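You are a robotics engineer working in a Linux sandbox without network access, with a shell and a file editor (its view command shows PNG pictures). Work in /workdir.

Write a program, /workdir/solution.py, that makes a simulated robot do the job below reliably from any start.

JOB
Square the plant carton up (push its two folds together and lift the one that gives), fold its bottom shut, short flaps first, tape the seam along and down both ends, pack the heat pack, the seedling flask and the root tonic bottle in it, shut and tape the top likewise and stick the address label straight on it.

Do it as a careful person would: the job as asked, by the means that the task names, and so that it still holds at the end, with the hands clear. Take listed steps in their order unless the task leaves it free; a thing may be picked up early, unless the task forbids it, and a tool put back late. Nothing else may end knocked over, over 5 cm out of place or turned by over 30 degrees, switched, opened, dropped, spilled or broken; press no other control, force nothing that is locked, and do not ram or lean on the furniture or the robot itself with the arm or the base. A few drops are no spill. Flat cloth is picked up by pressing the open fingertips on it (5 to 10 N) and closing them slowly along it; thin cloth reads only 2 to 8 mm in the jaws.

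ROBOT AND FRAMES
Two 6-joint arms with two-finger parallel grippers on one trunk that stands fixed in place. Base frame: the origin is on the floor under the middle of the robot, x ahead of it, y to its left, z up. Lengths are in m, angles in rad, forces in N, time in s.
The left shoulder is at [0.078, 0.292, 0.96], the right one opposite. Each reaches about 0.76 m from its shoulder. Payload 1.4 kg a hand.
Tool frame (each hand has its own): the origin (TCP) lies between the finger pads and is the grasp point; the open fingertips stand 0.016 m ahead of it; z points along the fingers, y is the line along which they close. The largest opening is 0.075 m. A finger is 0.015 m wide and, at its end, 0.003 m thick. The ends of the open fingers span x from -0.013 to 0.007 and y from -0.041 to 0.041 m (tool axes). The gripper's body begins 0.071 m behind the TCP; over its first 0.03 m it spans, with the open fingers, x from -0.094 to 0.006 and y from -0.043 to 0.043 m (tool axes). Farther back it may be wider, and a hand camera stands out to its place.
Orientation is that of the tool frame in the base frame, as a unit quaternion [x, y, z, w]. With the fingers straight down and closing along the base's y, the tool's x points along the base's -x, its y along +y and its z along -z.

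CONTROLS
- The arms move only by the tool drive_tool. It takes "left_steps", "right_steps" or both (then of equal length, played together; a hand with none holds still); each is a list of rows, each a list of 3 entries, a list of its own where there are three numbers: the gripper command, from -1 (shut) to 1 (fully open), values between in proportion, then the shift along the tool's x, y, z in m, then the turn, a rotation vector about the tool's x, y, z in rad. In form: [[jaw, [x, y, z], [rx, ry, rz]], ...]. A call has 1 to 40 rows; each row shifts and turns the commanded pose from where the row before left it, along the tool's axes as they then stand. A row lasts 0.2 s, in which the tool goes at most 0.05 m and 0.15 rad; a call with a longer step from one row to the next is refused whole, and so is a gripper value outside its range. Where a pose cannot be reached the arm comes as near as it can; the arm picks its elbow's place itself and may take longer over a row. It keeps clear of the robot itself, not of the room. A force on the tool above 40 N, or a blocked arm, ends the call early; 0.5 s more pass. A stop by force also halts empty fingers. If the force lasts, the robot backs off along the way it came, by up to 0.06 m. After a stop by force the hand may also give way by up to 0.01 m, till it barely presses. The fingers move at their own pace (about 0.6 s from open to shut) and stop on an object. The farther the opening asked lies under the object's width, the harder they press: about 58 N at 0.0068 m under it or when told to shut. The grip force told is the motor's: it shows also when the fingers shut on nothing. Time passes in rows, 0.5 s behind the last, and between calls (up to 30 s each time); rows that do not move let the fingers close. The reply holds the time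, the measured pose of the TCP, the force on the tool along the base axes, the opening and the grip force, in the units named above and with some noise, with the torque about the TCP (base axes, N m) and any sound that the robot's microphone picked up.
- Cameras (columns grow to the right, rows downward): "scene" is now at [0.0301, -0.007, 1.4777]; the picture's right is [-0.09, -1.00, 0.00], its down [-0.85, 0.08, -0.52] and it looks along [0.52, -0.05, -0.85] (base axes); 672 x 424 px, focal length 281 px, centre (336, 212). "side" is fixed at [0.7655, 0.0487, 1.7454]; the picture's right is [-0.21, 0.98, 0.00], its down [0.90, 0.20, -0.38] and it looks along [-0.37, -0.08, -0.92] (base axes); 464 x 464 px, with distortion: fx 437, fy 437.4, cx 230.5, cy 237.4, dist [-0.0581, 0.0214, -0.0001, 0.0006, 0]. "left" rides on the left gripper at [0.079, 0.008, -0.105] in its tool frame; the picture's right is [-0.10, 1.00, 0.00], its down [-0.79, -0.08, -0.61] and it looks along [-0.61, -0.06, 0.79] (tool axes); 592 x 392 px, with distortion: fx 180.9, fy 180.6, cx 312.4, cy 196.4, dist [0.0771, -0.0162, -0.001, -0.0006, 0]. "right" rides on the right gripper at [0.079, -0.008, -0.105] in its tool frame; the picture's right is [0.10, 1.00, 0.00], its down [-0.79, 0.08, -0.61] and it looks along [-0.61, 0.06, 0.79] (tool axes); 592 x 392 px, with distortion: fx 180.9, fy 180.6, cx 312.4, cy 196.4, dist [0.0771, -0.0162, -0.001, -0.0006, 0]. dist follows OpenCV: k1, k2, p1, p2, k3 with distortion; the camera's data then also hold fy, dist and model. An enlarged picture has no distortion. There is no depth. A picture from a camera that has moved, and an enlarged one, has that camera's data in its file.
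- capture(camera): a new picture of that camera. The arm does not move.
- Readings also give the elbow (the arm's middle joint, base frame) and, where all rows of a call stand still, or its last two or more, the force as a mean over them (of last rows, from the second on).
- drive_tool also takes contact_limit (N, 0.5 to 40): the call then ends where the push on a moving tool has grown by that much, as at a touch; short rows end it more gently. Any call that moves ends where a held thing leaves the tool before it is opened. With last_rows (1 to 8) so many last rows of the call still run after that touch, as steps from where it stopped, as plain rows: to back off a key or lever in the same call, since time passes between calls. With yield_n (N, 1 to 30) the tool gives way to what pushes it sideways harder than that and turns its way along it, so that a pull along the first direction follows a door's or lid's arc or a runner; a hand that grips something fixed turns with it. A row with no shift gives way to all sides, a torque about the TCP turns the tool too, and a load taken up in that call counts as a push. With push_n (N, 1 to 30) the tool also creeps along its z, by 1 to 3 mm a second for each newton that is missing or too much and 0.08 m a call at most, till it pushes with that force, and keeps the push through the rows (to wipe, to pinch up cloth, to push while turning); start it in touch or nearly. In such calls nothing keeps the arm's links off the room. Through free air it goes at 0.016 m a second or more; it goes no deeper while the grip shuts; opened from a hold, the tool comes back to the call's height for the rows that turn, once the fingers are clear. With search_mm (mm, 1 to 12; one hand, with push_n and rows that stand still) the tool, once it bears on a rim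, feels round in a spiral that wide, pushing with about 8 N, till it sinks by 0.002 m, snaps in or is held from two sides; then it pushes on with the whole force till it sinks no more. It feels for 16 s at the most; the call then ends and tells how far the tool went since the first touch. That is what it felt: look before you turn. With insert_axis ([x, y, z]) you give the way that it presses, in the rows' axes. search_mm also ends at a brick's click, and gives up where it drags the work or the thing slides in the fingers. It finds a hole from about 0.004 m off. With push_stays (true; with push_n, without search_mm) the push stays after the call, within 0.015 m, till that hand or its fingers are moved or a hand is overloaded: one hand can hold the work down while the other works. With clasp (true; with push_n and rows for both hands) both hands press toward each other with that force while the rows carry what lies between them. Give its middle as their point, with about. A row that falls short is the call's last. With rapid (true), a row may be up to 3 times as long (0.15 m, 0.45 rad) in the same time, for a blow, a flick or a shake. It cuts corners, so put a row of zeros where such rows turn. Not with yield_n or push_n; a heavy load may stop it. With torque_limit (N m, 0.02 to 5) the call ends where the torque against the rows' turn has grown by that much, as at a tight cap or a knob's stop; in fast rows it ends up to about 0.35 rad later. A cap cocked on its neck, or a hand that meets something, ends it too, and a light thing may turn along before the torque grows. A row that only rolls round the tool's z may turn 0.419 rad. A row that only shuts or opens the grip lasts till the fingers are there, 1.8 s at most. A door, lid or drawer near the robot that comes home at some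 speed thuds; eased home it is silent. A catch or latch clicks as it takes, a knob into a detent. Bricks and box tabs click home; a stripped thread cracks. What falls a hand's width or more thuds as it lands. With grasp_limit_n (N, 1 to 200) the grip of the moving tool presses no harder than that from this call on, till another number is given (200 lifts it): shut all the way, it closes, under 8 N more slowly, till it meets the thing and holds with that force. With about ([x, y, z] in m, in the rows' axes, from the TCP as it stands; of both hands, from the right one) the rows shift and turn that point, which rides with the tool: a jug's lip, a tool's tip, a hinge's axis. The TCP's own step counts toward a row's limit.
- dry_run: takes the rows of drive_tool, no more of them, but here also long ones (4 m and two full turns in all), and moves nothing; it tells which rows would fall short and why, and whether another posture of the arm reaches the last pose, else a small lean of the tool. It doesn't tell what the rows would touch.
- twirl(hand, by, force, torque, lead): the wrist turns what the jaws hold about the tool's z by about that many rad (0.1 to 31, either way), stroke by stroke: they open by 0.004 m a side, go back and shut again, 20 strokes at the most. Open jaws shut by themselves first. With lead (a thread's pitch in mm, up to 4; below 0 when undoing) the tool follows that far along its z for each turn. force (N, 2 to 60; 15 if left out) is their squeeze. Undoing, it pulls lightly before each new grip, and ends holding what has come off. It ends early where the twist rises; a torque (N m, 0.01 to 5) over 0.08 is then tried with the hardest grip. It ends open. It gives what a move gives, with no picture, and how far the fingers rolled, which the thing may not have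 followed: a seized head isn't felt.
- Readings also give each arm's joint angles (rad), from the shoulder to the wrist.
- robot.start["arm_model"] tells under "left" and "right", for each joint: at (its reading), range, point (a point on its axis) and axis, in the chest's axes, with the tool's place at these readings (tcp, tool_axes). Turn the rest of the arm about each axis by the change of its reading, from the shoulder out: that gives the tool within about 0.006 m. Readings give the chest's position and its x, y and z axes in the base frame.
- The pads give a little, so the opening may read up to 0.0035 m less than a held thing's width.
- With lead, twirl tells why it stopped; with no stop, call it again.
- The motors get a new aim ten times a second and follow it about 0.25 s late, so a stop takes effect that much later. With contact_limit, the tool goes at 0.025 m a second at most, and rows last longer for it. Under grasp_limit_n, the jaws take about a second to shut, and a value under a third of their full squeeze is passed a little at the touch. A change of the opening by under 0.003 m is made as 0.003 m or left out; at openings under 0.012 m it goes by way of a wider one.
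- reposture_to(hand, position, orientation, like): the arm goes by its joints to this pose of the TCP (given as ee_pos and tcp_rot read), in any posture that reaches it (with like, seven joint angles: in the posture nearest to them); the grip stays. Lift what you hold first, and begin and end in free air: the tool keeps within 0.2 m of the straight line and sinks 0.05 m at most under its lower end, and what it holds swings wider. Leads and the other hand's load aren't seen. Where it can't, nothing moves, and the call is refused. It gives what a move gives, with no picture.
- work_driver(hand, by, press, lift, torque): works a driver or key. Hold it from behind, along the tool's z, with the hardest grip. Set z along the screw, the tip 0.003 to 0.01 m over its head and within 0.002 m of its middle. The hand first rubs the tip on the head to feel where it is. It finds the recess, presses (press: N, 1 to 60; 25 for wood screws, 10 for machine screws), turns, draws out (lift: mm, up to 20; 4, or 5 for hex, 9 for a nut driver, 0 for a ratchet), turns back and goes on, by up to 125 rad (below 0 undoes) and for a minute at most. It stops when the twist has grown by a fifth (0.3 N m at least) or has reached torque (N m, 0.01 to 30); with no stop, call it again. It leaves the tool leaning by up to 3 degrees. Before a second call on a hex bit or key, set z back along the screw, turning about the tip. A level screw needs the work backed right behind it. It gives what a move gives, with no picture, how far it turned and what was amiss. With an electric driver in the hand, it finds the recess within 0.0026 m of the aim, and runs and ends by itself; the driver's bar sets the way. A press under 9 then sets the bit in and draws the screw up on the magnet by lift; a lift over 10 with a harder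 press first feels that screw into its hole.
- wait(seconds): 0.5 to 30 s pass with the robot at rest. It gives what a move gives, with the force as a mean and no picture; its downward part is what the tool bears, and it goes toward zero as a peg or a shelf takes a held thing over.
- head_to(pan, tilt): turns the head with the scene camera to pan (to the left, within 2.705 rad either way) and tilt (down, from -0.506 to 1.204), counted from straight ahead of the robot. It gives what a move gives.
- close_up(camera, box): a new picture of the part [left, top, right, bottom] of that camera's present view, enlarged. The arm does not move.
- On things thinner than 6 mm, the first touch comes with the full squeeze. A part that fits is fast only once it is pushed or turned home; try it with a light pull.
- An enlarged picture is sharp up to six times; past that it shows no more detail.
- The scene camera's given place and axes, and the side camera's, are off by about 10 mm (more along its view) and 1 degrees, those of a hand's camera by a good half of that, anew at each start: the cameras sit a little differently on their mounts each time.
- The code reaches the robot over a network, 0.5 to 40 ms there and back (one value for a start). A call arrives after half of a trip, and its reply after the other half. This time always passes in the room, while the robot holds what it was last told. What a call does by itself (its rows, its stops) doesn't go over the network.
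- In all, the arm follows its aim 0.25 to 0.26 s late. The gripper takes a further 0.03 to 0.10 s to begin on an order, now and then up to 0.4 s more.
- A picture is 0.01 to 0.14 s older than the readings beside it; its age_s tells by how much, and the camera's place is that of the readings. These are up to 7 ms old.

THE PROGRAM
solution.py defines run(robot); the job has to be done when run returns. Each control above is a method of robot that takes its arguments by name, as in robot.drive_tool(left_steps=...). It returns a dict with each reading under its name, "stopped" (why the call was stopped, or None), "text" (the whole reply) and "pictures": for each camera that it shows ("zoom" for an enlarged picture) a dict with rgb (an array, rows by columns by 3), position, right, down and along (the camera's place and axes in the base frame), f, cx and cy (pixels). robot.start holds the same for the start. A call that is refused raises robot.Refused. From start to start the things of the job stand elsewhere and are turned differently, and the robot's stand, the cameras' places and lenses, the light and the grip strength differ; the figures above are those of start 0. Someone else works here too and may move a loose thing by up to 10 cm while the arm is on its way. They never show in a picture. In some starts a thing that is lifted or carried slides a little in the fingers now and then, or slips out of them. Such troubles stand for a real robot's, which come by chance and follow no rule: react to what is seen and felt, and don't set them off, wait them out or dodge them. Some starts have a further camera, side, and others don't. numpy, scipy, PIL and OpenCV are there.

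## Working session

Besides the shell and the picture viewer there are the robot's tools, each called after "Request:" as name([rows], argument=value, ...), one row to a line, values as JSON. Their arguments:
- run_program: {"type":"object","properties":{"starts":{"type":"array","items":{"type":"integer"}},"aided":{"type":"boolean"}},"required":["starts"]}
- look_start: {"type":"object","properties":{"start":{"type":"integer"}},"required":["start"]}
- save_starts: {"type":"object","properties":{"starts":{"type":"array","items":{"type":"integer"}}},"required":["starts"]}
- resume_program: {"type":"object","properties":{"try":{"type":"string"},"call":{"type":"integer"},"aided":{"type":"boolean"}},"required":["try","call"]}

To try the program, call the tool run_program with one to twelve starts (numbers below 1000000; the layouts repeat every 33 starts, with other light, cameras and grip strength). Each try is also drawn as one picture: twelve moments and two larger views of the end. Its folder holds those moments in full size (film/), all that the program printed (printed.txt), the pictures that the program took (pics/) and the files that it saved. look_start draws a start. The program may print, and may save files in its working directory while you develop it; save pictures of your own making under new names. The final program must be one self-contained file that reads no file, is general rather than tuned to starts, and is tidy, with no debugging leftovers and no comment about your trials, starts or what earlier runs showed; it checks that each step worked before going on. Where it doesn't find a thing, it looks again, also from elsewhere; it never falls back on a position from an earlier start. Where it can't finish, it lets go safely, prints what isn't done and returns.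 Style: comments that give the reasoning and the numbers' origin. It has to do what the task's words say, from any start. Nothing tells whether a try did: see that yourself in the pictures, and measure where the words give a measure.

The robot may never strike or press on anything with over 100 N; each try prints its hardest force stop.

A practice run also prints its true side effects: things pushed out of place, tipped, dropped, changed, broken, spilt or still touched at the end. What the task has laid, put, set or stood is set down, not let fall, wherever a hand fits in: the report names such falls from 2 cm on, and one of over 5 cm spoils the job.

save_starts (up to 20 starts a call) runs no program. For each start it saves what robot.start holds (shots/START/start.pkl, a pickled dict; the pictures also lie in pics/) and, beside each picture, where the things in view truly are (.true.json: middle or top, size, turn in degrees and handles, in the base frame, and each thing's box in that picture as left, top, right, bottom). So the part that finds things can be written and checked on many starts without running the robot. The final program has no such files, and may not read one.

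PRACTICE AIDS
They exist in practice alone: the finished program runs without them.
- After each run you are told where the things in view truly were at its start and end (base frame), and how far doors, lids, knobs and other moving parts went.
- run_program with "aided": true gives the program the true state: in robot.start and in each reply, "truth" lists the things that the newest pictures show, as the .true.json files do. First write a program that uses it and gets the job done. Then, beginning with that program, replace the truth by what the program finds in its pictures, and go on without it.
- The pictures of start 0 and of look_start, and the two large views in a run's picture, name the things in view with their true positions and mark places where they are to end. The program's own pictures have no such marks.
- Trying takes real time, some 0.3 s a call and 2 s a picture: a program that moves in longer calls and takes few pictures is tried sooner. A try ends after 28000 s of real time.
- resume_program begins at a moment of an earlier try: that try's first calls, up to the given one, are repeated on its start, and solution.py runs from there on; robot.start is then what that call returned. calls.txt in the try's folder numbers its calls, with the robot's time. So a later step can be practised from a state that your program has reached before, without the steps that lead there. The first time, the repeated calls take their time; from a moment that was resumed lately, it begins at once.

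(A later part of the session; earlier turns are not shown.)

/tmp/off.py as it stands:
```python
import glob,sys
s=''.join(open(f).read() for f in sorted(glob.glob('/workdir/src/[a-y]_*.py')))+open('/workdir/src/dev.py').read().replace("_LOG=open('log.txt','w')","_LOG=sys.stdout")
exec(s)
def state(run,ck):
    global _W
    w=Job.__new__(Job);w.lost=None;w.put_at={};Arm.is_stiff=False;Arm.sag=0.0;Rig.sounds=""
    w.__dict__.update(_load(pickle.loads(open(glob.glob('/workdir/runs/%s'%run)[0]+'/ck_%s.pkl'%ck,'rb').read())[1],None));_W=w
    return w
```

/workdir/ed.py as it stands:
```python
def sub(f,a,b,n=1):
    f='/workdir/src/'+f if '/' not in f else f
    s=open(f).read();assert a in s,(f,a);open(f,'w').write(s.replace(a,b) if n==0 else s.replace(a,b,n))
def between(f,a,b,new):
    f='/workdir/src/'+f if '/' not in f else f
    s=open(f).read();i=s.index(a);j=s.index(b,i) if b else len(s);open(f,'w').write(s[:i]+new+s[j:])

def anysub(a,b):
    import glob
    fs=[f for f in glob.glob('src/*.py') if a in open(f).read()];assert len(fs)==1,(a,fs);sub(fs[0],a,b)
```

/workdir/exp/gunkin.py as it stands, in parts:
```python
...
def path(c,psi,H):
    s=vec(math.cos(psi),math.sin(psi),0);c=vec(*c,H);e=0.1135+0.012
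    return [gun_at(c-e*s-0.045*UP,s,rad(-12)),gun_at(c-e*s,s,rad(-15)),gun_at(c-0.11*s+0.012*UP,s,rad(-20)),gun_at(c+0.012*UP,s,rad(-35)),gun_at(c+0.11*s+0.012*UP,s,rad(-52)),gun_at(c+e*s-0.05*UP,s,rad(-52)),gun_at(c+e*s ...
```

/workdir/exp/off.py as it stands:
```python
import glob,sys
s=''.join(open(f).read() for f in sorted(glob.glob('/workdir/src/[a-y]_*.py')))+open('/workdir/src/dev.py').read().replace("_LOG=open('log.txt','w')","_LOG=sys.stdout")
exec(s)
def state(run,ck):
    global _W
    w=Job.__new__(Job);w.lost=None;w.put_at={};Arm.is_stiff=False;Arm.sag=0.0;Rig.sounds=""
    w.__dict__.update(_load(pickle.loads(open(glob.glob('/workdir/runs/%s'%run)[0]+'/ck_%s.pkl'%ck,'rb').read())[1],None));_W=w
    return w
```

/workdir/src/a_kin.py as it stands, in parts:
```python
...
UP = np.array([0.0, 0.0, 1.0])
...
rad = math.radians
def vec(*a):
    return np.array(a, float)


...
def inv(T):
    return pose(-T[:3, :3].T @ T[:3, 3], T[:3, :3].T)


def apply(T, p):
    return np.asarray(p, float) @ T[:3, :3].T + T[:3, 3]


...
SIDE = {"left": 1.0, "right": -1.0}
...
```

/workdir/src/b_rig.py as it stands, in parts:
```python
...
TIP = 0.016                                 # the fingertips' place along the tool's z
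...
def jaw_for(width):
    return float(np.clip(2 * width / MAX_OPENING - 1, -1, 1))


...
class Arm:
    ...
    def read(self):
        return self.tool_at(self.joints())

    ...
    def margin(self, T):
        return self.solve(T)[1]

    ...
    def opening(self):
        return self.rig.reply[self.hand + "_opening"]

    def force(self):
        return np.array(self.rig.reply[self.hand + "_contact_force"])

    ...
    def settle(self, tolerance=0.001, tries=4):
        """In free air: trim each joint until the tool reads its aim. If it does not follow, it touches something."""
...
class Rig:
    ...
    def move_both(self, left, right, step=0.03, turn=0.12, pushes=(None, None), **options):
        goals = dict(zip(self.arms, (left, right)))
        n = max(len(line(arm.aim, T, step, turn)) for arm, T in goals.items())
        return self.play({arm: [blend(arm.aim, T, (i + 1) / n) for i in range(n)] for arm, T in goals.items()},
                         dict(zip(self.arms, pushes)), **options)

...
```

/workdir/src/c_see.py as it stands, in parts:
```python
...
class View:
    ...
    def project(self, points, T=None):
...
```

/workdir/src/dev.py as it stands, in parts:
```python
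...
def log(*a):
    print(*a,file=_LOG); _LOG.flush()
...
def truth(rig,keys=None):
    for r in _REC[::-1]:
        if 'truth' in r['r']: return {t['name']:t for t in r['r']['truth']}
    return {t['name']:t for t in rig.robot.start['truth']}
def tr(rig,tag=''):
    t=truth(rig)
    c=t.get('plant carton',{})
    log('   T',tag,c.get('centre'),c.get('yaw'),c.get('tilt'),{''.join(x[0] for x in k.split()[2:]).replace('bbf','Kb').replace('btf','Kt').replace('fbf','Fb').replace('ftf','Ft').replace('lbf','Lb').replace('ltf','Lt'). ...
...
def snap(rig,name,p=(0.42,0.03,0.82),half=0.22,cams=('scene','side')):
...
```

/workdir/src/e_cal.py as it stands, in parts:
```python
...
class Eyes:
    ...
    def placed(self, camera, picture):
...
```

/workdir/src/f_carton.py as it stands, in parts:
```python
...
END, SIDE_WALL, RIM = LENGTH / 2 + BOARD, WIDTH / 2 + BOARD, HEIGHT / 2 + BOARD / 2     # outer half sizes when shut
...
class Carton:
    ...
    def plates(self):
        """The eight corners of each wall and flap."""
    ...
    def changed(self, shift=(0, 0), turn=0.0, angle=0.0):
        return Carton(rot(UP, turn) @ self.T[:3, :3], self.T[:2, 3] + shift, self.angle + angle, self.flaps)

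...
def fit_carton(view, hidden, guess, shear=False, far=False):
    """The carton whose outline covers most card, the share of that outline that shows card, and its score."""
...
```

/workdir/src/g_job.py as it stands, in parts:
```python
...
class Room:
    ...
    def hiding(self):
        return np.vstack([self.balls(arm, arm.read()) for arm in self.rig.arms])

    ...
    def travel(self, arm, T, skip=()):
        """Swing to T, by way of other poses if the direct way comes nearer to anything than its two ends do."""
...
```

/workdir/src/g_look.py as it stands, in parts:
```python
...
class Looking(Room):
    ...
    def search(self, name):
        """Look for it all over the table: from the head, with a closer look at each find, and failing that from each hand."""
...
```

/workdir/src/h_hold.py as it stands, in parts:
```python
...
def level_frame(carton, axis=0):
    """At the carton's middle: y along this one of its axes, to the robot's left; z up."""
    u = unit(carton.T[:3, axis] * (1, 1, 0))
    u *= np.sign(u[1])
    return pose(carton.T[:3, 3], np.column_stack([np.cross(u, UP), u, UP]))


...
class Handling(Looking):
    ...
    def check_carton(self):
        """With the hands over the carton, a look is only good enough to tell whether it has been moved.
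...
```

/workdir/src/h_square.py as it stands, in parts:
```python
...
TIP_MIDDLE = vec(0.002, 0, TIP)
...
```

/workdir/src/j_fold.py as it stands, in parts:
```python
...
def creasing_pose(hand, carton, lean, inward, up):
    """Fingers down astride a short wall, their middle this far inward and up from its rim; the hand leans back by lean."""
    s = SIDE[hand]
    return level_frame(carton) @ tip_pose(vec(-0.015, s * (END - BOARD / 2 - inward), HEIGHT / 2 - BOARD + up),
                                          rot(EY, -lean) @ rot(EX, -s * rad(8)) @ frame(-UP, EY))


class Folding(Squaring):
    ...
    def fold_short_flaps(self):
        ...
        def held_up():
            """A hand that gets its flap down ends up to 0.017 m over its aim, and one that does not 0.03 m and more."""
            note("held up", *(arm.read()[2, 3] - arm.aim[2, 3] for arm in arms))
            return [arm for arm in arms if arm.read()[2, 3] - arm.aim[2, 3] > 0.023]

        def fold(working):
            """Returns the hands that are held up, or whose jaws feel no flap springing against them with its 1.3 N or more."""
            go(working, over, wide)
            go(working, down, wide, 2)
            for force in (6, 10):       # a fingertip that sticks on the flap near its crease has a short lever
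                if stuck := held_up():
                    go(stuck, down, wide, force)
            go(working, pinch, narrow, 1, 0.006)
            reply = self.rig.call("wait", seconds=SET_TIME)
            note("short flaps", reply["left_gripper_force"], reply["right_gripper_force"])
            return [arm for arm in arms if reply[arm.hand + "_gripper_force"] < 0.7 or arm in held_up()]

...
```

```bash
cd /workdir && cat > exp/sf.py <<'E'
def main(w):
    self=w;arms, wide, narrow = self.rig.arms, 0.05, 0.018
    outside, over, down, pinch = (-0.045, 0.04), (wide / 2 - 0.006, 0.04), (wide / 2 - 0.006, -0.035), (narrow / 2 - 0.006, -0.035)
    leans = {arm: next((lean for lean in np.radians((17, 22, 27)) if
                        min(arm.margin(creasing_pose(arm.hand, self.carton, lean, *p)) for p in (outside, over, down, pinch)) > 0.08), rad(32))
             for arm in arms}
    def go(working, place, gap, force=0.0, pace=0.01):
        for arm in working: arm.jaw = jaw_for(gap)
        self.rig.move_both(*(creasing_pose(arm.hand, self.carton, leans[arm], *place) if arm in working else arm.aim for arm in arms),
                           step=pace, pushes=[-force * UP if arm in working else arm.push for arm in arms])
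    def show(tag):
        snap(w.rig,tag,(0.48,0.0,0.93),0.11,('scene','left','right'));C=level_frame(w.carton)
        for a in arms:
            M=a.read();s=SIDE[a.hand]
            p=[apply(inv(C),apply(M,(0,k*a.opening()/2,TIP))) for k in (1,-1)]
            log(tag,a.hand,'tips x,in,up',[np.round(1000*vec(q[0],END-s*q[1],q[2]-RIM)).tolist() for q in p],'F',a.force())
        t=truth(w.rig);log('  ',{k[13:]:(v['centre'],[v[x] for x in v if 'angle' in x or x=='turned_to']) for k,v in t.items() if 'carton' in k and 'top' not in k});tr(w.rig)
    for arm in arms:
        arm.jaw, arm.push_at = jaw_for(wide), TIP_MIDDLE
        self.travel(arm, creasing_pose(arm.hand, self.carton, leans[arm], *outside))
        arm.settle(0.002)
    self.check_carton();show('outside')
    go(arms,over,wide);show('over')
    go(arms,down,wide,2);show('down')
E
./mk exp/sf.py 167 4 307
```

```text
resume try runs/167_start307 call 321
```

Request:
resume_program(try="runs/167_start307", call=321, aided=true)

```text
start 307: the program ran to its end; ended at 478 s after 8 calls; force stops 0; side effects: none; picture: runs/169_start307/film.png
truly, at the start (base frame, m): heat pack middle [0.618, 0.335, 0.751], turned -30.0 degrees; plant carton inside top [0.417, 0.129, 0.818], turned -89.0 degrees; seedling flask middle [0.364, 0.305, 0.779], turned 88.0 degrees; root tonic bottle middle [0.471, 0.365, 0.781], turned -93.0 degrees; address label middle [0.493, -0.239, 0.815], turned -84.0 degrees; plant carton back bottom flap middle [0.376, -0.022, 0.751], turned to 0.0 degrees (shut 90.0, open 0.0); plant carton left bottom flap middle [0.376, 0.163, 0.748], turned to 0.0 degrees (shut 90.0, open 0.0); plant carton back wall middle [0.47, -0.02, 0.751], turned to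 178.0 degrees (shut 90.0, open 0.0); plant carton front bottom flap middle [0.373, 0.128, 0.742], turned to 0.0 degrees (shut 90.0, open 0.0); plant carton left wall middle [0.466, 0.165, 0.748], turned to 2.0 degrees (shut 90.0, open 0.0); plant carton back top flap middle [0.564, -0.018, 0.751], turned to 0.0 degrees (shut 90.0, open 0.0); label feeder middle [0.519, -0.236, 0.777], turned -84.0 degrees; plant carton left top flap middle [0.556, 0.167, 0.748], turned to 0.0 degrees (shut 90.0, open 0.0); plant carton front top flap middle [0.561, 0.132, 0.742], turned to 0.0 degrees (shut 90.0, open 0.0); green tape gun middle [0.531, 0.478, 0.769], turned 0.0 degrees
truly, at the end (base frame, m): plant carton middle [0.402, 0.007, 0.871], turned -89.0 degrees; heat pack middle [0.557, 0.495, 0.751], turned 22.0 degrees; plant carton inside top [0.479, 0.008, 0.921], turned -89.0 degrees; seedling flask middle [0.414, 0.492, 0.779], turned 115.0 degrees; root tonic bottle middle [0.336, 0.493, 0.781], turned -66.0 degrees; address label middle [0.493, -0.239, 0.815], turned -84.0 degrees; plant carton right bottom flap middle [0.48, -0.11, 0.961], turned to 1.5 degrees (shut 90.0, open 0.0); plant carton left bottom flap middle [0.478, 0.113, 0.961], turned to 0.2 degrees (shut 90.0, open 0.0); plant carton right wall middle [0.48, -0.111, 0.871], turned to 85.0 degrees (shut 90.0, open 0.0); plant carton left wall middle [0.478, 0.113, 0.871], turned to 85.0 degrees (shut 90.0, open 0.0); plant carton front bottom flap middle [0.402, 0.007, 0.965], turned to 0.0 degrees (shut 90.0, open 0.0); plant carton back bottom flap middle [0.561, -0.005, 0.965], turned to -8.3 degrees (shut 90.0, open 0.0); plant carton right top flap middle [0.48, -0.111, 0.782], turned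 to -0.0 degrees (shut 90.0, open 0.0); plant carton back wall middle [0.555, -0.005, 0.871], turned to 95.0 degrees (shut 90.0, open 0.0); plant carton left top flap middle [0.478, 0.113, 0.782], turned to 0.0 degrees (shut 90.0, open 0.0); label feeder middle [0.519, -0.236, 0.777], turned -84.0 degrees
truly, parts that move: plant carton back bottom flap turns from 90 (shut) to 0 (open) degrees: 0 at the start, -8.3 to 0 on the way, -8.3 at the end; plant carton left bottom flap turns from 90 (shut) to 0 (open) degrees: 0 at the start, 0 to 0.2 on the way, 0.2 at the end; plant carton back wall turns from 90 (shut) to 0 (open) degrees: 178 at the start, 95 to 178 on the way, 95 at the end; plant carton front bottom flap turns from 90 (shut) to 0 (open) degrees: 0 at the start, 0 to 0 on the way, 0 at the end; plant carton left wall turns from 90 (shut) to 0 (open) degrees: 2 at the start, 2 to 85 on the way, 85 at the end; plant carton back top flap turns from 90 (shut) to 0 (open) degrees: 0 at the start, 0 to 1.1 on the way, 1.1 at the end; plant carton left top flap turns from 90 (shut) to 0 (open) degrees: 0 at the start, 0 to 0 on the way, 0 at the end; plant carton front top flap turns from 90 (shut) to 0 (open) degrees: 0 at the start, 0 to 0.2 on the way, 0.2 at the end
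EXC KeyError: 'centre'
```

```bash
cd /workdir && cut -c1-420 runs/169_start307/log.txt; ./mont 1 1500 runs/169_start307/s_*over.png runs/169_start307/s_*down.png
```

```text
[326] carton False [0.4812 0.005  0.871 ] 88.99377075818244 [60765] fill 0.976 off 0.0006
outside left tips x,in,up [[-13.0, -68.0, 33.0], [-15.0, -18.0, 40.0]] F [-5.2  1.1 -2.7]
outside right tips x,in,up [[-13.0, -17.0, 38.0], [-11.0, -67.0, 31.0]] F [-2.  -0.5 -2.5]
Traceback (most recent call last):
  File "solution.py", line 3279, in run
    try: main(w)
         ~~~~^^^
  File "solution.py", line 3334, in main
    self.check_carton();show('outside')
                        ~~~~^^^^^^^^^^^
  File "solution.py", line 3329, in show
    t=truth(w.rig);log('  ',{k[13:]:(v['centre'],[v[x] for x in v if 'angle' in x or x=='turned_to']) for k,v in t.items() if 'carton' in k and 'top' not in k});tr(w.rig)
                                     ~^^^^^^^^^^
KeyError: 'centre'
[ WARN:0@0.015] global loadsave.cpp:275 findDecoder imread_('runs/169_start307/s_*over.png'): can't open/read file: check file path/integrity
Traceback (most recent call last):
  File "/workdir/./mont", line 6, in <module>
    im=cv2.imread(f);im=cv2.resize(im,(W,im.shape[0]*W//im.shape[1]),interpolation=cv2.INTER_AREA)
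                                         ^^^^^^^^
AttributeError: 'NoneType' object has no attribute 'shape'
```

View /tmp/a.png

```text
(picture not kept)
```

```bash
cd /workdir && sed -n 30,165p src/f_carton.py; grep -n "class Eyes" -A48 src/c_see.py; awk '/===== 2/,/===== 4/' runs/167_start307/log.txt | grep -v " see " | cut -c1-140
```

```text
        """The eight corners of each wall and flap."""
        hinges, out = self.hinges(), []
        for i in range(4):
            a, b = hinges[i], hinges[(i + 1) % 4]
            along = unit(b - a)
            normal = vec(-along[1], along[0], 0)
            short = BOARD * (i % 2)                     # the short flaps hinge one board lower, and are longer
            ends = np.array([a, b]) + BOARD / 2 * normal
            out.append((ends, -(HEIGHT / 2 - short) * UP, (HEIGHT - 2 * short) * UP, normal))
            for end in (TOP, BOTTOM):
                c, s = math.cos(self.flaps[end][i]), math.sin(self.flaps[end][i])
                out.append((ends + 0.003 * np.array([along, -along]), end * (HEIGHT / 2 - short) * UP,
                            (FLAP + short) * (end * c * UP - s * normal), c * normal + end * s * UP))
        ends, start, reach, normal = (np.array(a) for a in zip(*out))
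        corner = (ends[:, :, None, None] + start[:, None, None, None] + vec(0, 1)[:, None, None] * reach[:, None, None, None]
                  + vec(-1, 1)[:, None] * BOARD / 2 * normal[:, None, None, None])
        return apply(self.T, corner.reshape(12, 8, 3))

    def gaps(self, balls, but=None):
        """Each ball's distance from the nearest wall or flap, leaving out the flap but (its wall and end)."""
        plates = self.plates()
        if but is not None:
            plates = np.delete(plates, 3 * but[0] + (1 if but[1] == TOP else 2), 0)
        axes = np.stack([plates[:, i] - plates[:, 0] for i in (4, 2, 1)], 1)
        size = np.linalg.norm(axes, axis=2)
        p = np.einsum("pij,pbj->pbi", axes / size[..., None], balls[:, :3] - plates.mean(1)[:, None])
        return np.linalg.norm(np.maximum(np.abs(p) - size[:, None] / 2, 0), axis=2).min(0) - balls[:, 3]

    def upper_end(self):
        """The end whose flaps are free to be worked: the top, unless it stands bottom up."""
        return TOP if self.T[2, 2] > -0.5 else BOTTOM

    def moved(self, T):
        """The same carton with its middle at T, on the table or not."""
        other = copy.copy(self)
        other.T = T
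        return other

    def changed(self, shift=(0, 0), turn=0.0, angle=0.0):
        return Carton(rot(UP, turn) @ self.T[:3, :3], self.T[:2, 3] + shift, self.angle + angle, self.flaps)

    def hull(self):
        p = apply(inv(self.T), self.plates().reshape(-1, 3))
        return Thing(self.T @ pose((p.max(0) + p.min(0)) / 2), (p.max(0) - p.min(0)) / 2)

    def as_flat(self):
        """While it lies on its front wall: the frame that it would have if it fell flat."""
        R = self.T[:3, :3] @ LYING.T
        p = apply(self.T, self.hinges()[0]) - FLAT_HALF[1] * R[:, 1]
        return pose((*p[:2], TABLE), R)


def lying(C, angle):
    """The carton opened by angle from its flat place C."""
    return Carton(C[:3, :3] @ LYING, apply(C, (0, WIDTH / 2 * (1 - math.cos(angle)), 0)), angle)


def covered(view, balls, margin):
    """The pixels that these balls may hide."""
    mask = np.zeros(view.rgb.shape[:2], np.uint8)
    depth = apply(inv(view.T), balls[:, :3])[:, 2]
    for uv, d, r in zip(view.project(balls[:, :3]), depth, balls[:, 3]):
        if d > 0.02 and np.abs(uv).max() < 5000:
            cv2.circle(mask, (int(uv[0]), int(uv[1])), int(view.f[0] * (r + margin) / d), 1, -1)
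    return mask > 0


def card_evidence(view, arms):
    """1 where the picture shows card, lit or shaded, -1 where not, and 0 where an arm may hide it or it is too dark to tell."""
    h, s, v = hsv_of(view.rgb)
    card = np.clip((s - 0.33) / 0.1, -1, 1)
    card = np.minimum(card, np.clip((16 - np.abs(h - 31)) / 4, -1, 1))
    card[v < 0.07] = 0
    card[(s > 0.76) & (v > 0.4)] = -1       # the heat pack's orange
    card[covered(view, arms, 0.03) & (card < 0)] = 0
    return card


def outline(view, plates, shrink=1):
    mask = np.zeros((int(view.size[1]) // shrink, int(view.size[0]) // shrink), np.uint8)
    for uv in view.project(plates):
        points = np.round(((uv + 0.5) / shrink - 0.5) * 16).astype(np.int32)
        cv2.fillConvexPoly(mask, cv2.convexHull(points), 1, cv2.LINE_8, 4)
    return mask


def tape_share(view, carton):
    """How much of the bottom's seam shows tape, which is of a deeper colour than the card on both sides of it."""
    points = np.array([[(x, y, -RIM) for x in np.linspace(-0.08, 0.08, 17)] for y in (0, -0.045, 0.045)])
    seam, *sides = view.sample(hsv_of(view.rgb)[1], apply(carton.T, points))
    return np.mean(seam > np.max(sides, 0) + 0.04)


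def climb(score, x, steps, rounds):
    """Pattern search: try each step both ways, then halve the steps."""
    x, steps = np.array(x, float), np.array(steps, float)
    best = score(x)
    for _ in range(rounds):
        for _ in range(12):
            before = best
            for step in steps:
                for sign in (1, -1):
                    value = score(x + sign * step)
                    if value > best:
                        x, best = x + sign * step, value
                        break
            if best == before:
                break
        steps = steps / 2
    return x, best


def fit_carton(view, hidden, guess, shear=False, far=False):
    """The carton whose outline covers most card, the share of that outline that shows card, and its score."""
    evidence = card_evidence(view, hidden)

    def made(x):
        return guess.changed(x[:2], x[2], np.clip(x[3], -guess.angle, rad(100) - guess.angle))       # the walls spring back from more

    def scorer(shrink):
        small = cv2.resize(evidence, None, fx=1 / shrink, fy=1 / shrink, interpolation=cv2.INTER_AREA)
        return lambda x: float(small[:int(view.size[1]) // shrink, :int(view.size[0]) // shrink]
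                               [outline(view, made(x).plates(), shrink) > 0].sum())

    along = guess.T[:2, 0]
    steps = [(0.01, 0, 0, 0), (0, 0.01, 0, 0), (0, 0, 0.08, 0)]
    if shear:       # either long wall may be the one that is best seen
        steps += [(0, 0, 0, 0.1), (*(0.0075 * along), 0, 0.1), (*(-0.0075 * along), 0, 0.1)]
    starts = [np.zeros(4)]
    if far:
        starts = [vec(a, b, rad(turn), 0) for a in (0, -0.08, 0.08) for b in (0, -0.08, 0.08) for turn in (0, -55, 55)]
    coarse = scorer(1 if far else 2)
    x = max((climb(coarse, x, steps, 2) for x in starts), key=lambda r: r[1])[0]
    x, score = climb(scorer(1), x, np.array(steps) / 4, 3)
    seen = evidence[(outline(view, made(x).plates()) > 0) & (evidence != 0)]
    return made(x), (np.mean(seen > 0) if len(seen) > 300 else 0.0), score
===== 2 square the carton up cpu 30
[172] flat [0.4631 0.0562 0.021 ] [0.505  0.0837 0.05  ]
[172] slide flat [0, 0] 0.007163489946148016
[175] carton False [0.4656 0.0575 0.7461] 2.0 [51844] fill 0.996 off 0.0025
[178] behind [array([ 0.0043, -0.0043,  0.    ]), array([ 0.0032,  0.0016, -0.    ])]
[185] flat [0.5023 0.0807 0.0177] [0.505  0.0832 0.05  ]
[188] carton False [0.4997 0.0826 0.7461] 2.0 [51472] fill 0.994 off 0.0034
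[200] at edge [-0.136   0.0014  0.0062]
[201] entered [-0.1295  0.0008  0.0083]
[204] hooked [-0.1062 -0.0036  0.0584]
[210] in [-0.1143 -0.0006  0.0112]
[215] pinned depth 0.0110 z 0.0013 (np.float64(0.0004225177400894572), np.float64(0.005206572317283141))
[215] lift 0.008 (np.float64(0.6108652381980153), 0.6)
[231] carton False [0.505  0.0848 0.7435] 0.0 [55706, 55690] fill 0.960 off 0.1097
[232] carton True [0.5059 0.0853 0.7435] 0.0 [26884, 26875] fill 0.956 off 0.1097
[234] flat [0.5014 0.0849 0.0301] [0.505  0.0849 0.05  ]
[237] carton False [0.5002 0.0868 0.7461] 2.0 [50987] fill 0.995 off 0.0019
[247] at edge [-0.1367 -0.0002  0.0055]
[248] entered [-0.1292 -0.0014  0.0045]
[252] hooked [-0.1216 -0.0008  0.036 ]
[259] in [-0.1204 -0.0003  0.0061]
[264] pinned depth 0.0030 z -0.0069 (np.float64(0.0006028933308672109), np.float64(0.00106425084717972))
[264] lift 0.008 (np.float64(0.6108652381980153), 0.6)
[281] carton False [0.5032 0.1081 0.7938] 42.082851281846295 [61586, 61575] fill 0.950 off 0.0082
[281] overbend [0.5032 0.1081] 0 8 0.0034999999999999476
[281] carry 29 16 0.0028462631028363748
[281] carry 36 20 -0.007153736897163634
[281] carry 13 15 0.010846263102836382
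[281] with room 0.010846263102836382 0.012846263102836382 None
[295] carton False [0.5014 0.1656 0.8185] 88.99377075818244 [48091, 48101] fill 0.949 off 0.0108
[296] carton False [0.5014 0.165  0.8185] 88.99377075818244 [56926] fill 0.949 off 0.0006
CKPT 3 301
===== 3 stand it bottom up cpu 41
[301] carry 29 16 0.0028462536743899067
[301] carry 36 20 -0.007153746325610102
[301] carry 13 15 0.010846253674389914
[301] with room 0.010846253674389914 0.012846253674389914 None
[304] carton False [0.5014 0.165  0.8185] 88.99377075818244 [57407] fill 0.951 off 0.0007
[311] squeeze 0.008230107722926622
[316] carton False [0.4812 0.005  0.871 ] 88.99377075818244 [47054, 47119, 44421] fill 0.946 off 0.0104
CKPT 4 321
===== 4 fold the bottom's short flaps in cpu 44
```

```bash
cd /workdir && cat src/h_i_turn.py; sed -n '/def over_square\|def square_up/,$p' src/h_square.py
```

```text
# ------------------------------------------------------- turning the carton over

CLASP = 10              # N from each side: enough to seat all four fingertips, so that the carton cannot pivot
CLASP_OPENINGS = (0.05, 0.035)          # on the end walls and on the long walls
LEVEL = 0.19            # sine of the fingers' slope: steeper than 15 degrees, their tips slide on an upright wall


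def carton_way(carton, axis, xy, count):
    """The carton on its way up, a quarter turn over about this axis, and down at its new place with the axis square to the robot."""
    F, lift, way = level_frame(carton, axis), 0.02, []
    for s in np.linspace(0, 1, count):
        R = rot(UP, min(1, 2 * s) * (math.pi / 2 - heading_of(carton, axis))) @ rot(F[:3, 1], s ** 1.5 * math.pi / 2)
        way.append(Carton(R @ carton.T[:3, :3], F[:2, 3] + s * (np.asarray(xy) - F[:2, 3]), carton.angle, carton.flaps))
    top = max(c.T[2, 3] for c in way) + lift
    heights = np.interp(np.linspace(0, 1, count), (0, 0.4, 0.75, 1), (way[0].T[2, 3] + lift, top, top, way[-1].T[2, 3] + lift))
    return [carton] + [c.moved(shifted(c.T, max(z - c.T[2, 3], lift) * UP)) for c, z in zip(way, heights)] + [way[-1]]


def clasp_way(hand, cartons, axis, pitch, x, z, inward, camera_in):
    """The hand's poses with both fingertips on the wall that faces along the axis, for each of these cartons.

    The hand swivels about the line between its fingertips, to point at least that far inward and to stay near level.
    """
    s, first, way = SIDE[hand], inv(cartons[0].T) @ level_frame(cartons[0], axis), []
    for c in cartons:
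        T = c.T @ first
        slope = abs((T[:3, :3] @ rot(EY, pitch))[2, 0])
        a = max(inward, math.acos(LEVEL / max(slope, LEVEL)))
        way.append(T @ tip_pose(vec(x, s * (END, SIDE_WALL)[axis], z),
                                rot(EY, pitch) @ rot(UP, -s * a) @ frame(EX, -s * camera_in * UP), TIP_CORNER[camera_in]))
    return way


def clasp_holds(axis):
    """For each spot on the two walls, the holds there. Both hands must press at the same spot, or the carton spins.

    The two fingertips stand along the wall's length where they can: that keeps the soft tube from shearing.
    """
    if axis == 1:
        return [[(rad(pitch), x, 0.028, rad(inward), camera_in) for camera_in in (-1, 1) for inward in (55, 50) for pitch in (20, 15, 10, 25, 30, 35)]
                for x in (-0.075, 0, 0.03, -0.04)]
    return [[(rad(pitch), x, z, rad(inward), camera_in) for camera_in in (-1, 1) for inward in (60, 70, 80, 50)
             for pitch in (0, 15, -15, -30, -45) if abs(x) + 0.026 * math.sin(rad(abs(pitch))) < 0.048]
            for x, z in ((-0.03, 0.04), (-0.02, 0.025), (-0.038, 0.05))]


class Turning(Handling):
    """The carton is carried and turned between both hands, as it is too wide for one and too light to grip hard."""

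    def plan_clasp(self, axis, states):
        """The room and both hands' holds for taking the carton through these states."""
        best = (-1.0, None)
        for holds in clasp_holds(axis):
            i, k, room = self.best_ways({arm: [clasp_way(arm.hand, states, axis, *hold) for hold in holds] for arm in self.rig.arms},
                                        states, dict.fromkeys(self.rig.arms, CLASP_OPENINGS[axis]), 0.015)
            note("carry", i, k, room)
            if room > best[0]:
                best = (room, (holds[i], holds[k]))
            if room > 0.012:
                break
        return best

    def carry_carton(self, axis, holds, way, *or_else):
        """Clasp the carton, take it through the states of way, and let go."""
        arms = self.rig.arms
        paths = {arm: clasp_way(arm.hand, way, axis, *hold) for arm, hold in zip(arms, holds)}
        outward = {arm: [SIDE[arm.hand] * level_frame(c, axis)[:3, 1] for c in way] for arm in arms}

        def go(steps, force, away=0.0):
            return self.rig.play({arm: [shifted(paths[arm][i], away * outward[arm][i]) for i in steps] for arm in arms},
                                 {arm: [-force * outward[arm][i] for i in steps] for arm in arms})

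        for arm, hold in zip(arms, holds):
            arm.jaw, arm.push_at = jaw_for(CLASP_OPENINGS[axis]), TIP_CORNER[hold[-1]]
            self.travel(arm, shifted(paths[arm][0], 0.015 * outward[arm][0] + 0.02 * UP))
        self.check_carton()
        self.set_carton(self.carton, way[-1], *or_else)
        go([0, 0], 0, 0.008)
        for arm in arms:
            arm.settle(0.002)
        go([0, 0], 0)
        go([0, 0], CLASP)
        if DEBUG: DEBUG("clasped")
        go(range(len(way) - 1), CLASP)
        if DEBUG: DEBUG("turned")
        self.rig.move_both(*(shifted(paths[arm][-1], -0.002 * UP) for arm in arms), step=0.005, pushes=[arm.push for arm in arms])
        squeeze = sum((arm.aim - arm.read())[:3, 3] @ outward[arm][-1] for arm in arms)
        note("squeeze", squeeze)
        if squeeze > 0.03:
            raise Mishap("the carton has slipped from between the hands")
        go([-1, -1], 0)
        go([-1, -1], 0, 0.02)
        self.set_carton(way[-1].changed(angle=math.pi / 2 - way[-1].angle), way[-1], *or_else)      # standing, a sheared tube springs square

    def plan_turn(self, axis, xy, carton):
        return self.plan_clasp(axis, carton_way(carton, axis, xy, 5))

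    def turn_carton(self, axis, xy):
        xy = self.spot(xy)
        _, holds = self.with_room(partial(self.plan_turn, axis, xy))
        unturned = self.carton.changed(xy - self.carton.T[:2, 3], math.pi / 2 - heading_of(self.carton, axis))
        self.carry_carton(axis, holds, carton_way(self.carton, axis, xy, 25), unturned)

    def slide_carton(self, xy, heading):
        """If there is no flap to lead it by, as they are down or out of reach, it is slid between both hands."""
        is_shut = not level_axis(self.carton) and self.carton.flaps[self.carton.upper_end()][list(LONG_FLAPS)].min() > rad(60)
        if is_shut or not self.lead_by_flap(xy, heading):
            room, holds = self.plan_clasp(1, [self.carton] + slid(self.carton, xy, heading, 3))
            if room > -0.004:
                self.carry_carton(1, holds, [self.carton] + slid(self.carton, xy, heading, 10))
            elif not is_shut:
                raise Mishap("the hands find no room to slide the carton")
    def square_up(self):
        for _ in range(5):
            if self.carton.angle > rad(25):
                break
            self.lay_flat_carton()
            self.pin_lower_layer(self.entry_axes(self.carton.as_flat()))
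            self.open_carton()
            self.park(self.rig.right, self.rig.left)
            self.see_carton(shear=True)
        else:
            raise Mishap("the carton does not open")
        for _ in range(5):
            self.overbend()
            self.park(self.rig.right, self.rig.left)
            self.see_carton(shear=True)
            if self.carton.angle > rad(86):
                return
        raise Mishap("the carton does not stay square")
```

```bash
cd /workdir && grep -n "class Eyes" -A42 src/*.py | cut -d- -f3- | cut -c1-170; grep -n "class View" -A22 src/c_see.py | cut -c1-150; cat runs/167_start307/pics/$(ls runs/167_start307/pics | grep zoom.json | sed -n 60p) | tr -d ' \n' | cut -c1-500; echo; sed -n 1,19p src/dev.py | cut -c1-250;  sed -n '/def overbend/,/def square_up/p' src/h_square.py
```

```text
src/e_cal.py:11:class Eyes:
    """Pictures with their cameras' corrected places."""

    def __init__(self, rig):
        self.rig = rig
        self.fix = {"scene": np.eye(4)}     # scene: a correction in the base frame, as the head keeps still
        self.wide = {}                      # each camera's last whole view, without its picture's pixels
        self.mount = {}                     # hand: the true camera pose in the true tool frame

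    def placed(self, camera, picture):
        view = View(picture)
        if camera == "scene":
            view.T = self.fix["scene"] @ view.T
        else:
            told = inv(self.rig.arm(camera).motor_pose()) @ view.T
            view.T = self.rig.arm(camera).read() @ self.fix.get(camera, np.eye(4)) @ told
        return view

    def look(self, camera="scene"):
        picture = self.rig.picture(camera)
        self.wide[camera] = View(picture)
        if camera != "scene":
            self.mount[camera] = inv(self.rig.arm(camera).motor_pose()) @ self.wide[camera].T
        return self.placed(camera, picture)

    def lens(self, camera):
        """The camera's whole view as it now stands, to aim with; it holds no new picture."""
        view = copy.copy(self.wide[camera])
        if camera == "scene":
            view.T = self.fix["scene"] @ view.T
        else:
            view.T = self.rig.arm(camera).read() @ self.fix.get(camera, np.eye(4)) @ self.mount[camera]
        return view

    def close(self, points, camera="scene", margin=0.1):
        """An enlarged picture of these points, or None if they are out of view."""
        box = self.lens(camera).box_round(points, margin)
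        if min(box[2] - box[0], box[3] - box[1]) < 12:
            return None
        return self.placed(camera, self.rig.picture(camera, box))


def corners(C, half, z0=0.0, z1=None):
7:class View:
8-    """A picture with its camera: T holds the picture's right, down and along as columns."""
9-
10-    def __init__(self, picture, T=None):
11-        self.rgb = picture["rgb"]
12-        if T is None:
13-            u, _, vt = np.linalg.svd(np.column_stack([picture["right"], picture["down"], picture["along"]]))
14-            T = pose(picture["position"], u @ vt)
15-        self.T = T
16-        self.f = vec(picture["f"], picture.get("fy", picture["f"]))
17-        self.c = vec(picture["cx"], picture["cy"]) - 0.5
18-        self.dist = np.array(picture["dist"], float) if picture.get("dist") is not None else None
19-        self.size = vec(self.rgb.shape[1], self.rgb.shape[0])
20-
21-    def project(self, points, T=None):
22-        p = apply(inv(self.T if T is None else T), points)
23-        n = p[..., :2] / np.maximum(p[..., 2:], 1e-3)
24-        if self.dist is not None:
25-            k1, k2, p1, p2, _ = self.dist
26-            x, y = n[..., 0], n[..., 1]
27-            r2 = np.minimum(x * x + y * y, 4.0)
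28-            k = 1 + k1 * r2 + k2 * r2 * r2
29-            n = np.stack([x * k + 2 * p1 * x * y + p2 * (r2 + 2 * x * x),
{"position":[0.0315,0.0079,1.4802],"right":[0.1005,-0.9949,0.0],"down":[-0.8368,-0.0845,-0.541],"along":[0.5383,0.0544,-0.841],"f":1280.4,"cx":397.3,"cy":209.4,"age_s":0.113}


import pickle, sys, time as _time
np.set_printoptions(precision=4,suppress=True,linewidth=170)
_LOG=open('log.txt','w')
_REC=[]
_N0=0
_STATE=None
def ncall(): return _N0+len(_REC)
def log(*a):
    print(*a,file=_LOG); _LOG.flush()
_call=Rig.call
def _c(self,name,**args):
    r=_call(self,name,**args)
    _REC.append(dict(n=ncall()+1,name=name,args=args,aim={a.hand:a.aim for a in self.arms},told={a.hand:a.told for a in self.arms},r={k:v for k,v in r.items() if k!='pictures'},last={k:v for k,v in self.reply.items() if k not in('pictures','arm_model
        pics={c:{a:b for a,b in p.items() if a!='rgb'} for c,p in r['pictures'].items()}))
    if r['stopped'] or 'out of reach' in r['text']:
        log('  !! call',ncall(),name,r['stopped'],[l for l in r['text'].split('\n') if 'reach' in l])
    return r
Rig.call=_c
    def overbend(self):
        """Pin the floor of the half-open tube and bend the walls on past square, as far as they spring back."""
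        _, pin, lift = self.with_room(self.plan_overbend)
        (left, right), C, angle = self.rig.arms, self.carton.as_flat(), self.carton.angle
        X, Y = C[:3, 0], C[:3, 1]
        left.jaw, right.jaw, left.push_at, right.push_at = SHUT, OPEN, LOWER_EDGE, OUTER_TIP
        beside = shifted(lifting_pose(C, angle, *lift), -0.02 * Y)
        self.travel(right, shifted(beside, 0.04 * UP - 0.02 * Y))
        self.travel(left, shifted(pin, 0.035 * UP - 0.04 * X))
        left.move(shifted(pin, 0.014 * UP - 0.03 * X), shifted(pin, 0.014 * UP), pin, step=0.015)
        left.move(left.aim, push=-14 * UP)
        right.move(beside, step=0.015)
        self.bend_walls(C, lift, angle, OVERBEND)

    def square_up(self):
```

```bash
cd /workdir && cat >> exp/off.py <<'E'
import os,json
def view_at(run,n,w):
    """The zoom of call n of a whole run, placed with w's calibration."""
    d='/workdir/runs/'+run;rec=pickle.load(open(d+'/rec.pkl','rb'))
    z=[r for r in rec if 'zoom' in r['pics']];k=[r['n'] for r in z].index(n)
    f=sorted(glob.glob(d+'/pics/*_zoom.png'),key=lambda f:int(os.path.basename(f).split('_')[0]))[k]
    return w.eyes.placed('scene',dict(z[k]['pics']['zoom'],rgb=cv2.imread(f)[:,:,::-1].copy()))
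E
cat > /tmp/sh.py <<'E'
exec(open('/workdir/exp/off.py').read())
for d in sorted(glob.glob('/workdir/runs/16[57]_*')):
    run=os.path.basename(d);L=open(d+'/log.txt').read()
    if 'CKPT 4' not in L: continue
    n=int(re.findall(r'\[(\d+)\] carton',L.split('CKPT 4')[0])[-1]);w=state(run,4)
    v=view_at(run,n,w);out=[]
    for a in (-0.1,0,0.1):
        c,fill,sc=fit_carton(v,w.hiding(),w.carton.changed(angle=a),True);out.append('%.1f (%.3f %d)'%(math.degrees(c.angle),fill,sc))
    t=re.search(r'front bottom flap turns.*?start, (\S+) to',open(d+'/printed.txt').read())
    print(run[9:],'model %.1f'%math.degrees(state(run,3).carton.angle),out)
    if run.endswith('307'):
        im=v.rgb[:,:,::-1].copy()
        for uv in v.project(c.plates()): cv2.polylines(im,[cv2.convexHull(np.round(uv).astype(np.int32))],True,(0,255,0),1)
        cv2.imwrite('/tmp/a.png',np.hstack([im,v.rgb[:,:,::-1]]))
E
python3 /tmp/sh.py
```

```text
297 model 91.2 ['89.6 (0.949 45684)', '92.5 (0.948 45625)', '92.5 (0.948 45611)']
298 model 91.2 ['86.8 (0.940 45328)', '88.6 (0.939 45247)', '86.8 (0.940 45326)']
299 model 91.1 ['93.6 (0.945 44477)', '92.9 (0.945 44481)', '93.6 (0.945 44488)']
300 model 90.7 ['86.1 (0.956 48593)', '85.7 (0.956 48597)', '84.6 (0.955 48541)']
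301 model 90.8 ['88.2 (0.935 39768)', '89.3 (0.935 39730)', '89.3 (0.934 39734)']
302 model 89.4 ['85.8 (0.946 46968)', '87.6 (0.946 46953)', '86.5 (0.947 46979)']
303 model 89.4 ['86.5 (0.942 27882)', '85.8 (0.942 27881)', '85.8 (0.942 27888)']
304 model 91.4 ['90.0 (0.942 39508)', '90.4 (0.941 39506)', '92.1 (0.941 39400)']
305 model 90.7 ['87.5 (0.949 47273)', '89.6 (0.950 47301)', '88.9 (0.950 47296)']
306 model 88.9 ['88.2 (0.947 47938)', '86.8 (0.947 47924)', '87.9 (0.947 47946)']
325 model 88.9 ['88.9 (0.938 46058)', '89.3 (0.939 46066)', '89.3 (0.939 46065)']
307 model 89.0 ['86.8 (0.947 47190)', '88.6 (0.947 47147)', '83.3 (0.948 47250)']
308 model 90.7 ['95.4 (0.948 48357)', '93.9 (0.948 48375)', '93.6 (0.946 48301)']
309 model 91.2 ['87.5 (0.944 43837)', '88.2 (0.944 43815)', '86.4 (0.944 43845)']
310 model 92.9 ['88.9 (0.946 45884)', '89.3 (0.946 45851)', '88.2 (0.946 45865)']
311 model 90.5 ['94.3 (0.938 47220)', '94.3 (0.938 47220)', '93.6 (0.937 47205)']
312 model 92.2 ['89.3 (0.948 47479)', '90.0 (0.948 47452)', '89.3 (0.948 47470)']
313 model 89.0 ['86.8 (0.937 45487)', '88.3 (0.937 45482)', '87.6 (0.937 45478)']
314 model 90.7 ['87.5 (0.959 47714)', '88.6 (0.959 47713)', '88.6 (0.959 47714)']
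315 model 90.0 ['90.0 (0.944 46598)', '90.0 (0.945 46620)', '88.6 (0.945 46651)']
316 model 90.7 ['90.7 (0.944 45226)', '90.7 (0.944 45226)', '90.7 (0.944 45226)']
317 model 91.4 ['89.3 (0.950 43840)', '92.1 (0.951 43877)', '90.0 (0.948 43815)']
318 model 90.4 ['91.8 (0.951 47397)', '90.7 (0.950 47390)', '91.4 (0.952 47392)']
```

View /tmp/a.png

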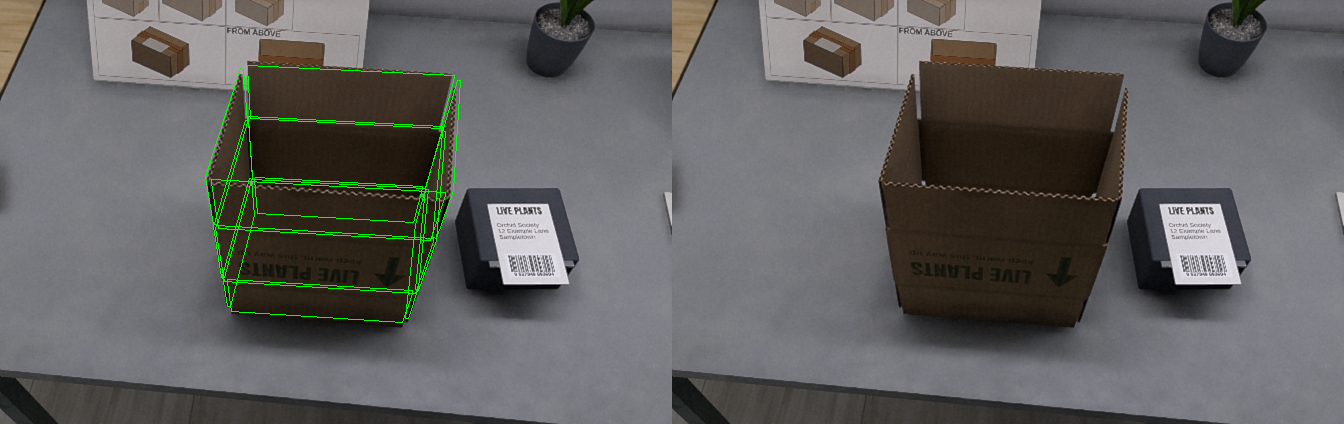

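```bash
cd /workdir && python3 - <<'E'
s=open('exp/sf.py').read()
a=s.index("        t=truth(w.rig);log(");b=s.index("    for arm in arms:\n        arm.jaw, arm.push_at")
s=s[:a]+"        tr(w.rig)\n"+s[b:]
s+="    go(arms,down,wide,10);show('hard')\n"
open('exp/sf.py','w').write(s)
E
./mk exp/sf.py 167 4 307
```

```text
resume try runs/167_start307 call 321
```

Request:
resume_program(try="runs/167_start307", call=321, aided=true)

```text
start 307: the program ran to its end; ended at 485 s after 22 calls; force stops 0; side effects: mo carton left bottom is still touched; mo carton right bottom is still touched; picture: runs/170_start307/film.png
truly, at the start (base frame, m): heat pack middle [0.618, 0.335, 0.751], turned -30.0 degrees; plant carton inside top [0.417, 0.129, 0.818], turned -89.0 degrees; seedling flask middle [0.364, 0.305, 0.779], turned 88.0 degrees; root tonic bottle middle [0.471, 0.365, 0.781], turned -93.0 degrees; address label middle [0.493, -0.239, 0.815], turned -84.0 degrees; plant carton back bottom flap middle [0.376, -0.022, 0.751], turned to 0.0 degrees (shut 90.0, open 0.0); plant carton left bottom flap middle [0.376, 0.163, 0.748], turned to 0.0 degrees (shut 90.0, open 0.0); plant carton back wall middle [0.47, -0.02, 0.751], turned to 178.0 degrees (shut 90.0, open 0.0); plant carton front bottom flap middle [0.373, 0.128, 0.742], turned to 0.0 degrees (shut 90.0, open 0.0); plant carton left wall middle [0.466, 0.165, 0.748], turned to 2.0 degrees (shut 90.0, open 0.0); plant carton back top flap middle [0.564, -0.018, 0.751], turned to 0.0 degrees (shut 90.0, open 0.0); label feeder middle [0.519, -0.236, 0.777], turned -84.0 degrees; plant carton left top flap middle [0.556, 0.167, 0.748], turned to 0.0 degrees (shut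 90.0, open 0.0); plant carton front top flap middle [0.561, 0.132, 0.742], turned to 0.0 degrees (shut 90.0, open 0.0); green tape gun middle [0.531, 0.478, 0.769], turned 0.0 degrees
truly, at the end (base frame, m): plant carton middle [0.402, 0.008, 0.871], turned -90.0 degrees; heat pack middle [0.557, 0.495, 0.751], turned 22.0 degrees; plant carton inside top [0.479, 0.008, 0.921], turned -90.0 degrees; seedling flask middle [0.414, 0.492, 0.779], turned 115.0 degrees; root tonic bottle middle [0.336, 0.493, 0.781], turned -66.0 degrees; address label middle [0.493, -0.239, 0.815], turned -84.0 degrees; plant carton left bottom flap middle [0.478, 0.095, 0.891], turned to 146.6 degrees (shut 90.0, open 0.0); plant carton left wall middle [0.479, 0.116, 0.871], turned to 87.2 degrees (shut 90.0, open 0.0); plant carton right bottom flap middle [0.479, -0.087, 0.891], turned to 148.3 degrees (shut 90.0, open 0.0); plant carton right wall middle [0.478, -0.107, 0.871], turned to 87.2 degrees (shut 90.0, open 0.0); plant carton left top flap middle [0.479, 0.116, 0.782], turned to 0.0 degrees (shut 90.0, open 0.0); plant carton right top flap middle [0.478, -0.107, 0.782], turned to -0.0 degrees (shut 90.0, open 0.0); plant carton back wall middle [0.555, 0.001, 0.871], turned to 92.8 degrees (shut 90.0, open 0.0); plant carton front bottom flap middle [0.401, 0.008, 0.965], turned to -1.2 degrees (shut 90.0, open 0.0); plant carton front top flap middle [0.403, 0.008, 0.778], turned to 2.0 degrees (shut 90.0, open 0.0); plant carton back bottom flap middle [0.562, 0.0, 0.965], turned to -10.4 degrees (shut 90.0, open 0.0)
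truly, parts that move: plant carton back bottom flap turns from 90 (shut) to 0 (open) degrees: 0 at the start, -10.8 to 0 on the way, -10.4 at the end; plant carton left bottom flap turns from 90 (shut) to 0 (open) degrees: 0 at the start, 0 to 146.6 on the way, 146.6 at the end; plant carton back wall turns from 90 (shut) to 0 (open) degrees: 178 at the start, 92.8 to 178 on the way, 92.8 at the end; plant carton front bottom flap turns from 90 (shut) to 0 (open) degrees: 0 at the start, -2.9 to 0 on the way, -1.2 at the end; plant carton left wall turns from 90 (shut) to 0 (open) degrees: 2 at the start, 2 to 87.2 on the way, 87.2 at the end; plant carton back top flap turns from 90 (shut) to 0 (open) degrees: 0 at the start, 0 to 1.1 on the way, 1.1 at the end; plant carton left top flap turns from 90 (shut) to 0 (open) degrees: 0 at the start, 0 to 0 on the way, 0 at the end; plant carton front top flap turns from 90 (shut) to 0 (open) degrees: 0 at the start, -7.1 to 2 on the way, 2 at the end
```

```bash
cd /workdir && cut -c1-300 runs/170_start307/log.txt; ./mont 1 1500 runs/170_start307/s_*over.png runs/170_start307/s_*down.png
```

```text
[328] carton False [0.4812 0.005  0.871 ] 88.99377075818244 [60737] fill 0.975 off 0.0006
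outside left tips x,in,up [[-11.0, -68.0, 32.0], [-12.0, -18.0, 39.0]] F [-4.8  2.3 -2.7]
outside right tips x,in,up [[-13.0, -18.0, 40.0], [-11.0, -68.0, 33.0]] F [-4.9 -1.4 -2. ]
   T  [0.402, 0.007, 0.871] -89.0 90 {'Kb': -8.3, 'bw': 95.0, 'Fb': 0.0, 'Lb': 0.2, 'Lt': 0.0, 'lw': 85.0, 'Rb': 1.5, 'Rt': -0.0, 'rw': 85.0}
over left tips x,in,up [[-14.0, -37.0, 35.0], [-14.0, 13.0, 37.0]] F [-6.7  9.5 -1.3]
over right tips x,in,up [[-12.0, 15.0, 39.0], [-12.0, -35.0, 37.0]] F [ 0.1 -5.6  3. ]
   T  [0.403, 0.013, 0.871] -90.0 90 {'Kb': -8.3, 'bw': 96.5, 'Fb': 0.0, 'Lb': 16.2, 'Lt': 0.0, 'lw': 83.5, 'Rb': 15.6, 'Rt': -0.0, 'rw': 83.5}
down left tips x,in,up [[11.0, -15.0, -11.0], [11.0, 34.0, -4.0]] F [ 1.5  3.7 13.6]
down right tips x,in,up [[7.0, 32.0, -4.0], [8.0, -17.0, -10.0]] F [ 0.3 -4.3 15.7]
   T  [0.422, 0.007, 0.871] -90.0 91 {'Kb': -10.8, 'bw': 93.0, 'Fb': -2.9, 'Ft': -7.1, 'Lb': 79.5, 'Lt': 0.0, 'lw': 87.0, 'Rb': 83.8, 'Rt': -0.0, 'rw': 87.0}
hard left tips x,in,up [[-16.0, -10.0, -68.0], [-17.0, 40.0, -63.0]] F [-2.4  1.3  1.9]
hard right tips x,in,up [[-19.0, 37.0, -57.0], [-17.0, -13.0, -61.0]] F [ 1.3 -0.3  3.7]
   T  [0.402, 0.008, 0.871] -90.0 90 {'Kb': -10.4, 'bw': 92.8, 'Fb': -1.2, 'Ft': 2.0, 'Lb': 146.6, 'Lt': 0.0, 'lw': 87.2, 'Rb': 148.3, 'Rt': -0.0, 'rw': 87.2}
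```

```bash
cd /workdir && python3 - <<'E'
exec(open('ed.py').read())
sub('j_fold.py','''        arms, wide, narrow = self.rig.arms, 0.05, 0.018
        outside, over, down, pinch = (-0.045, 0.04), (wide / 2 - 0.006, 0.04), (wide / 2 - 0.006, -0.035), (narrow / 2 - 0.006, -0.035)''',
'''        arms, wide, narrow = self.rig.arms, 0.055, 0.018
        outside, over, down, pinch = (-0.047, 0.04), (wide / 2 - 0.009, 0.04), (wide / 2 - 0.009, -0.035), (narrow / 2 - 0.006, -0.035)''')
sub('j_fold.py','''        def go(working, place, gap, force=0.0, pace=0.01):''','''        def go(working, place, gap, force=0.0, pace=0.01, shear=0.0):''')
sub('j_fold.py','''step=pace, pushes=[-force * UP if arm in working else arm.push for arm in arms])''',
'''step=pace, pushes=[vec(SIDE[arm.hand] * shear, 0, -force) if arm in working else arm.push for arm in arms])''')
sub('j_fold.py','''            for force in (6, 10):       # a fingertip that sticks on the flap near its crease has a short lever
                if stuck := held_up():
                    go(stuck, down, wide, force)
''','''            for force, shear in ((6, 0), (6, 5), (6, -5), (10, 0)):     # in a tube that is out of square the flaps' corners catch
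                if stuck := held_up():
                    go(stuck, down, wide, force, shear=shear)
''')
E
./md 167 307 4 1 "pinched"
```

```text
resume try runs/167_start307 call 321
```

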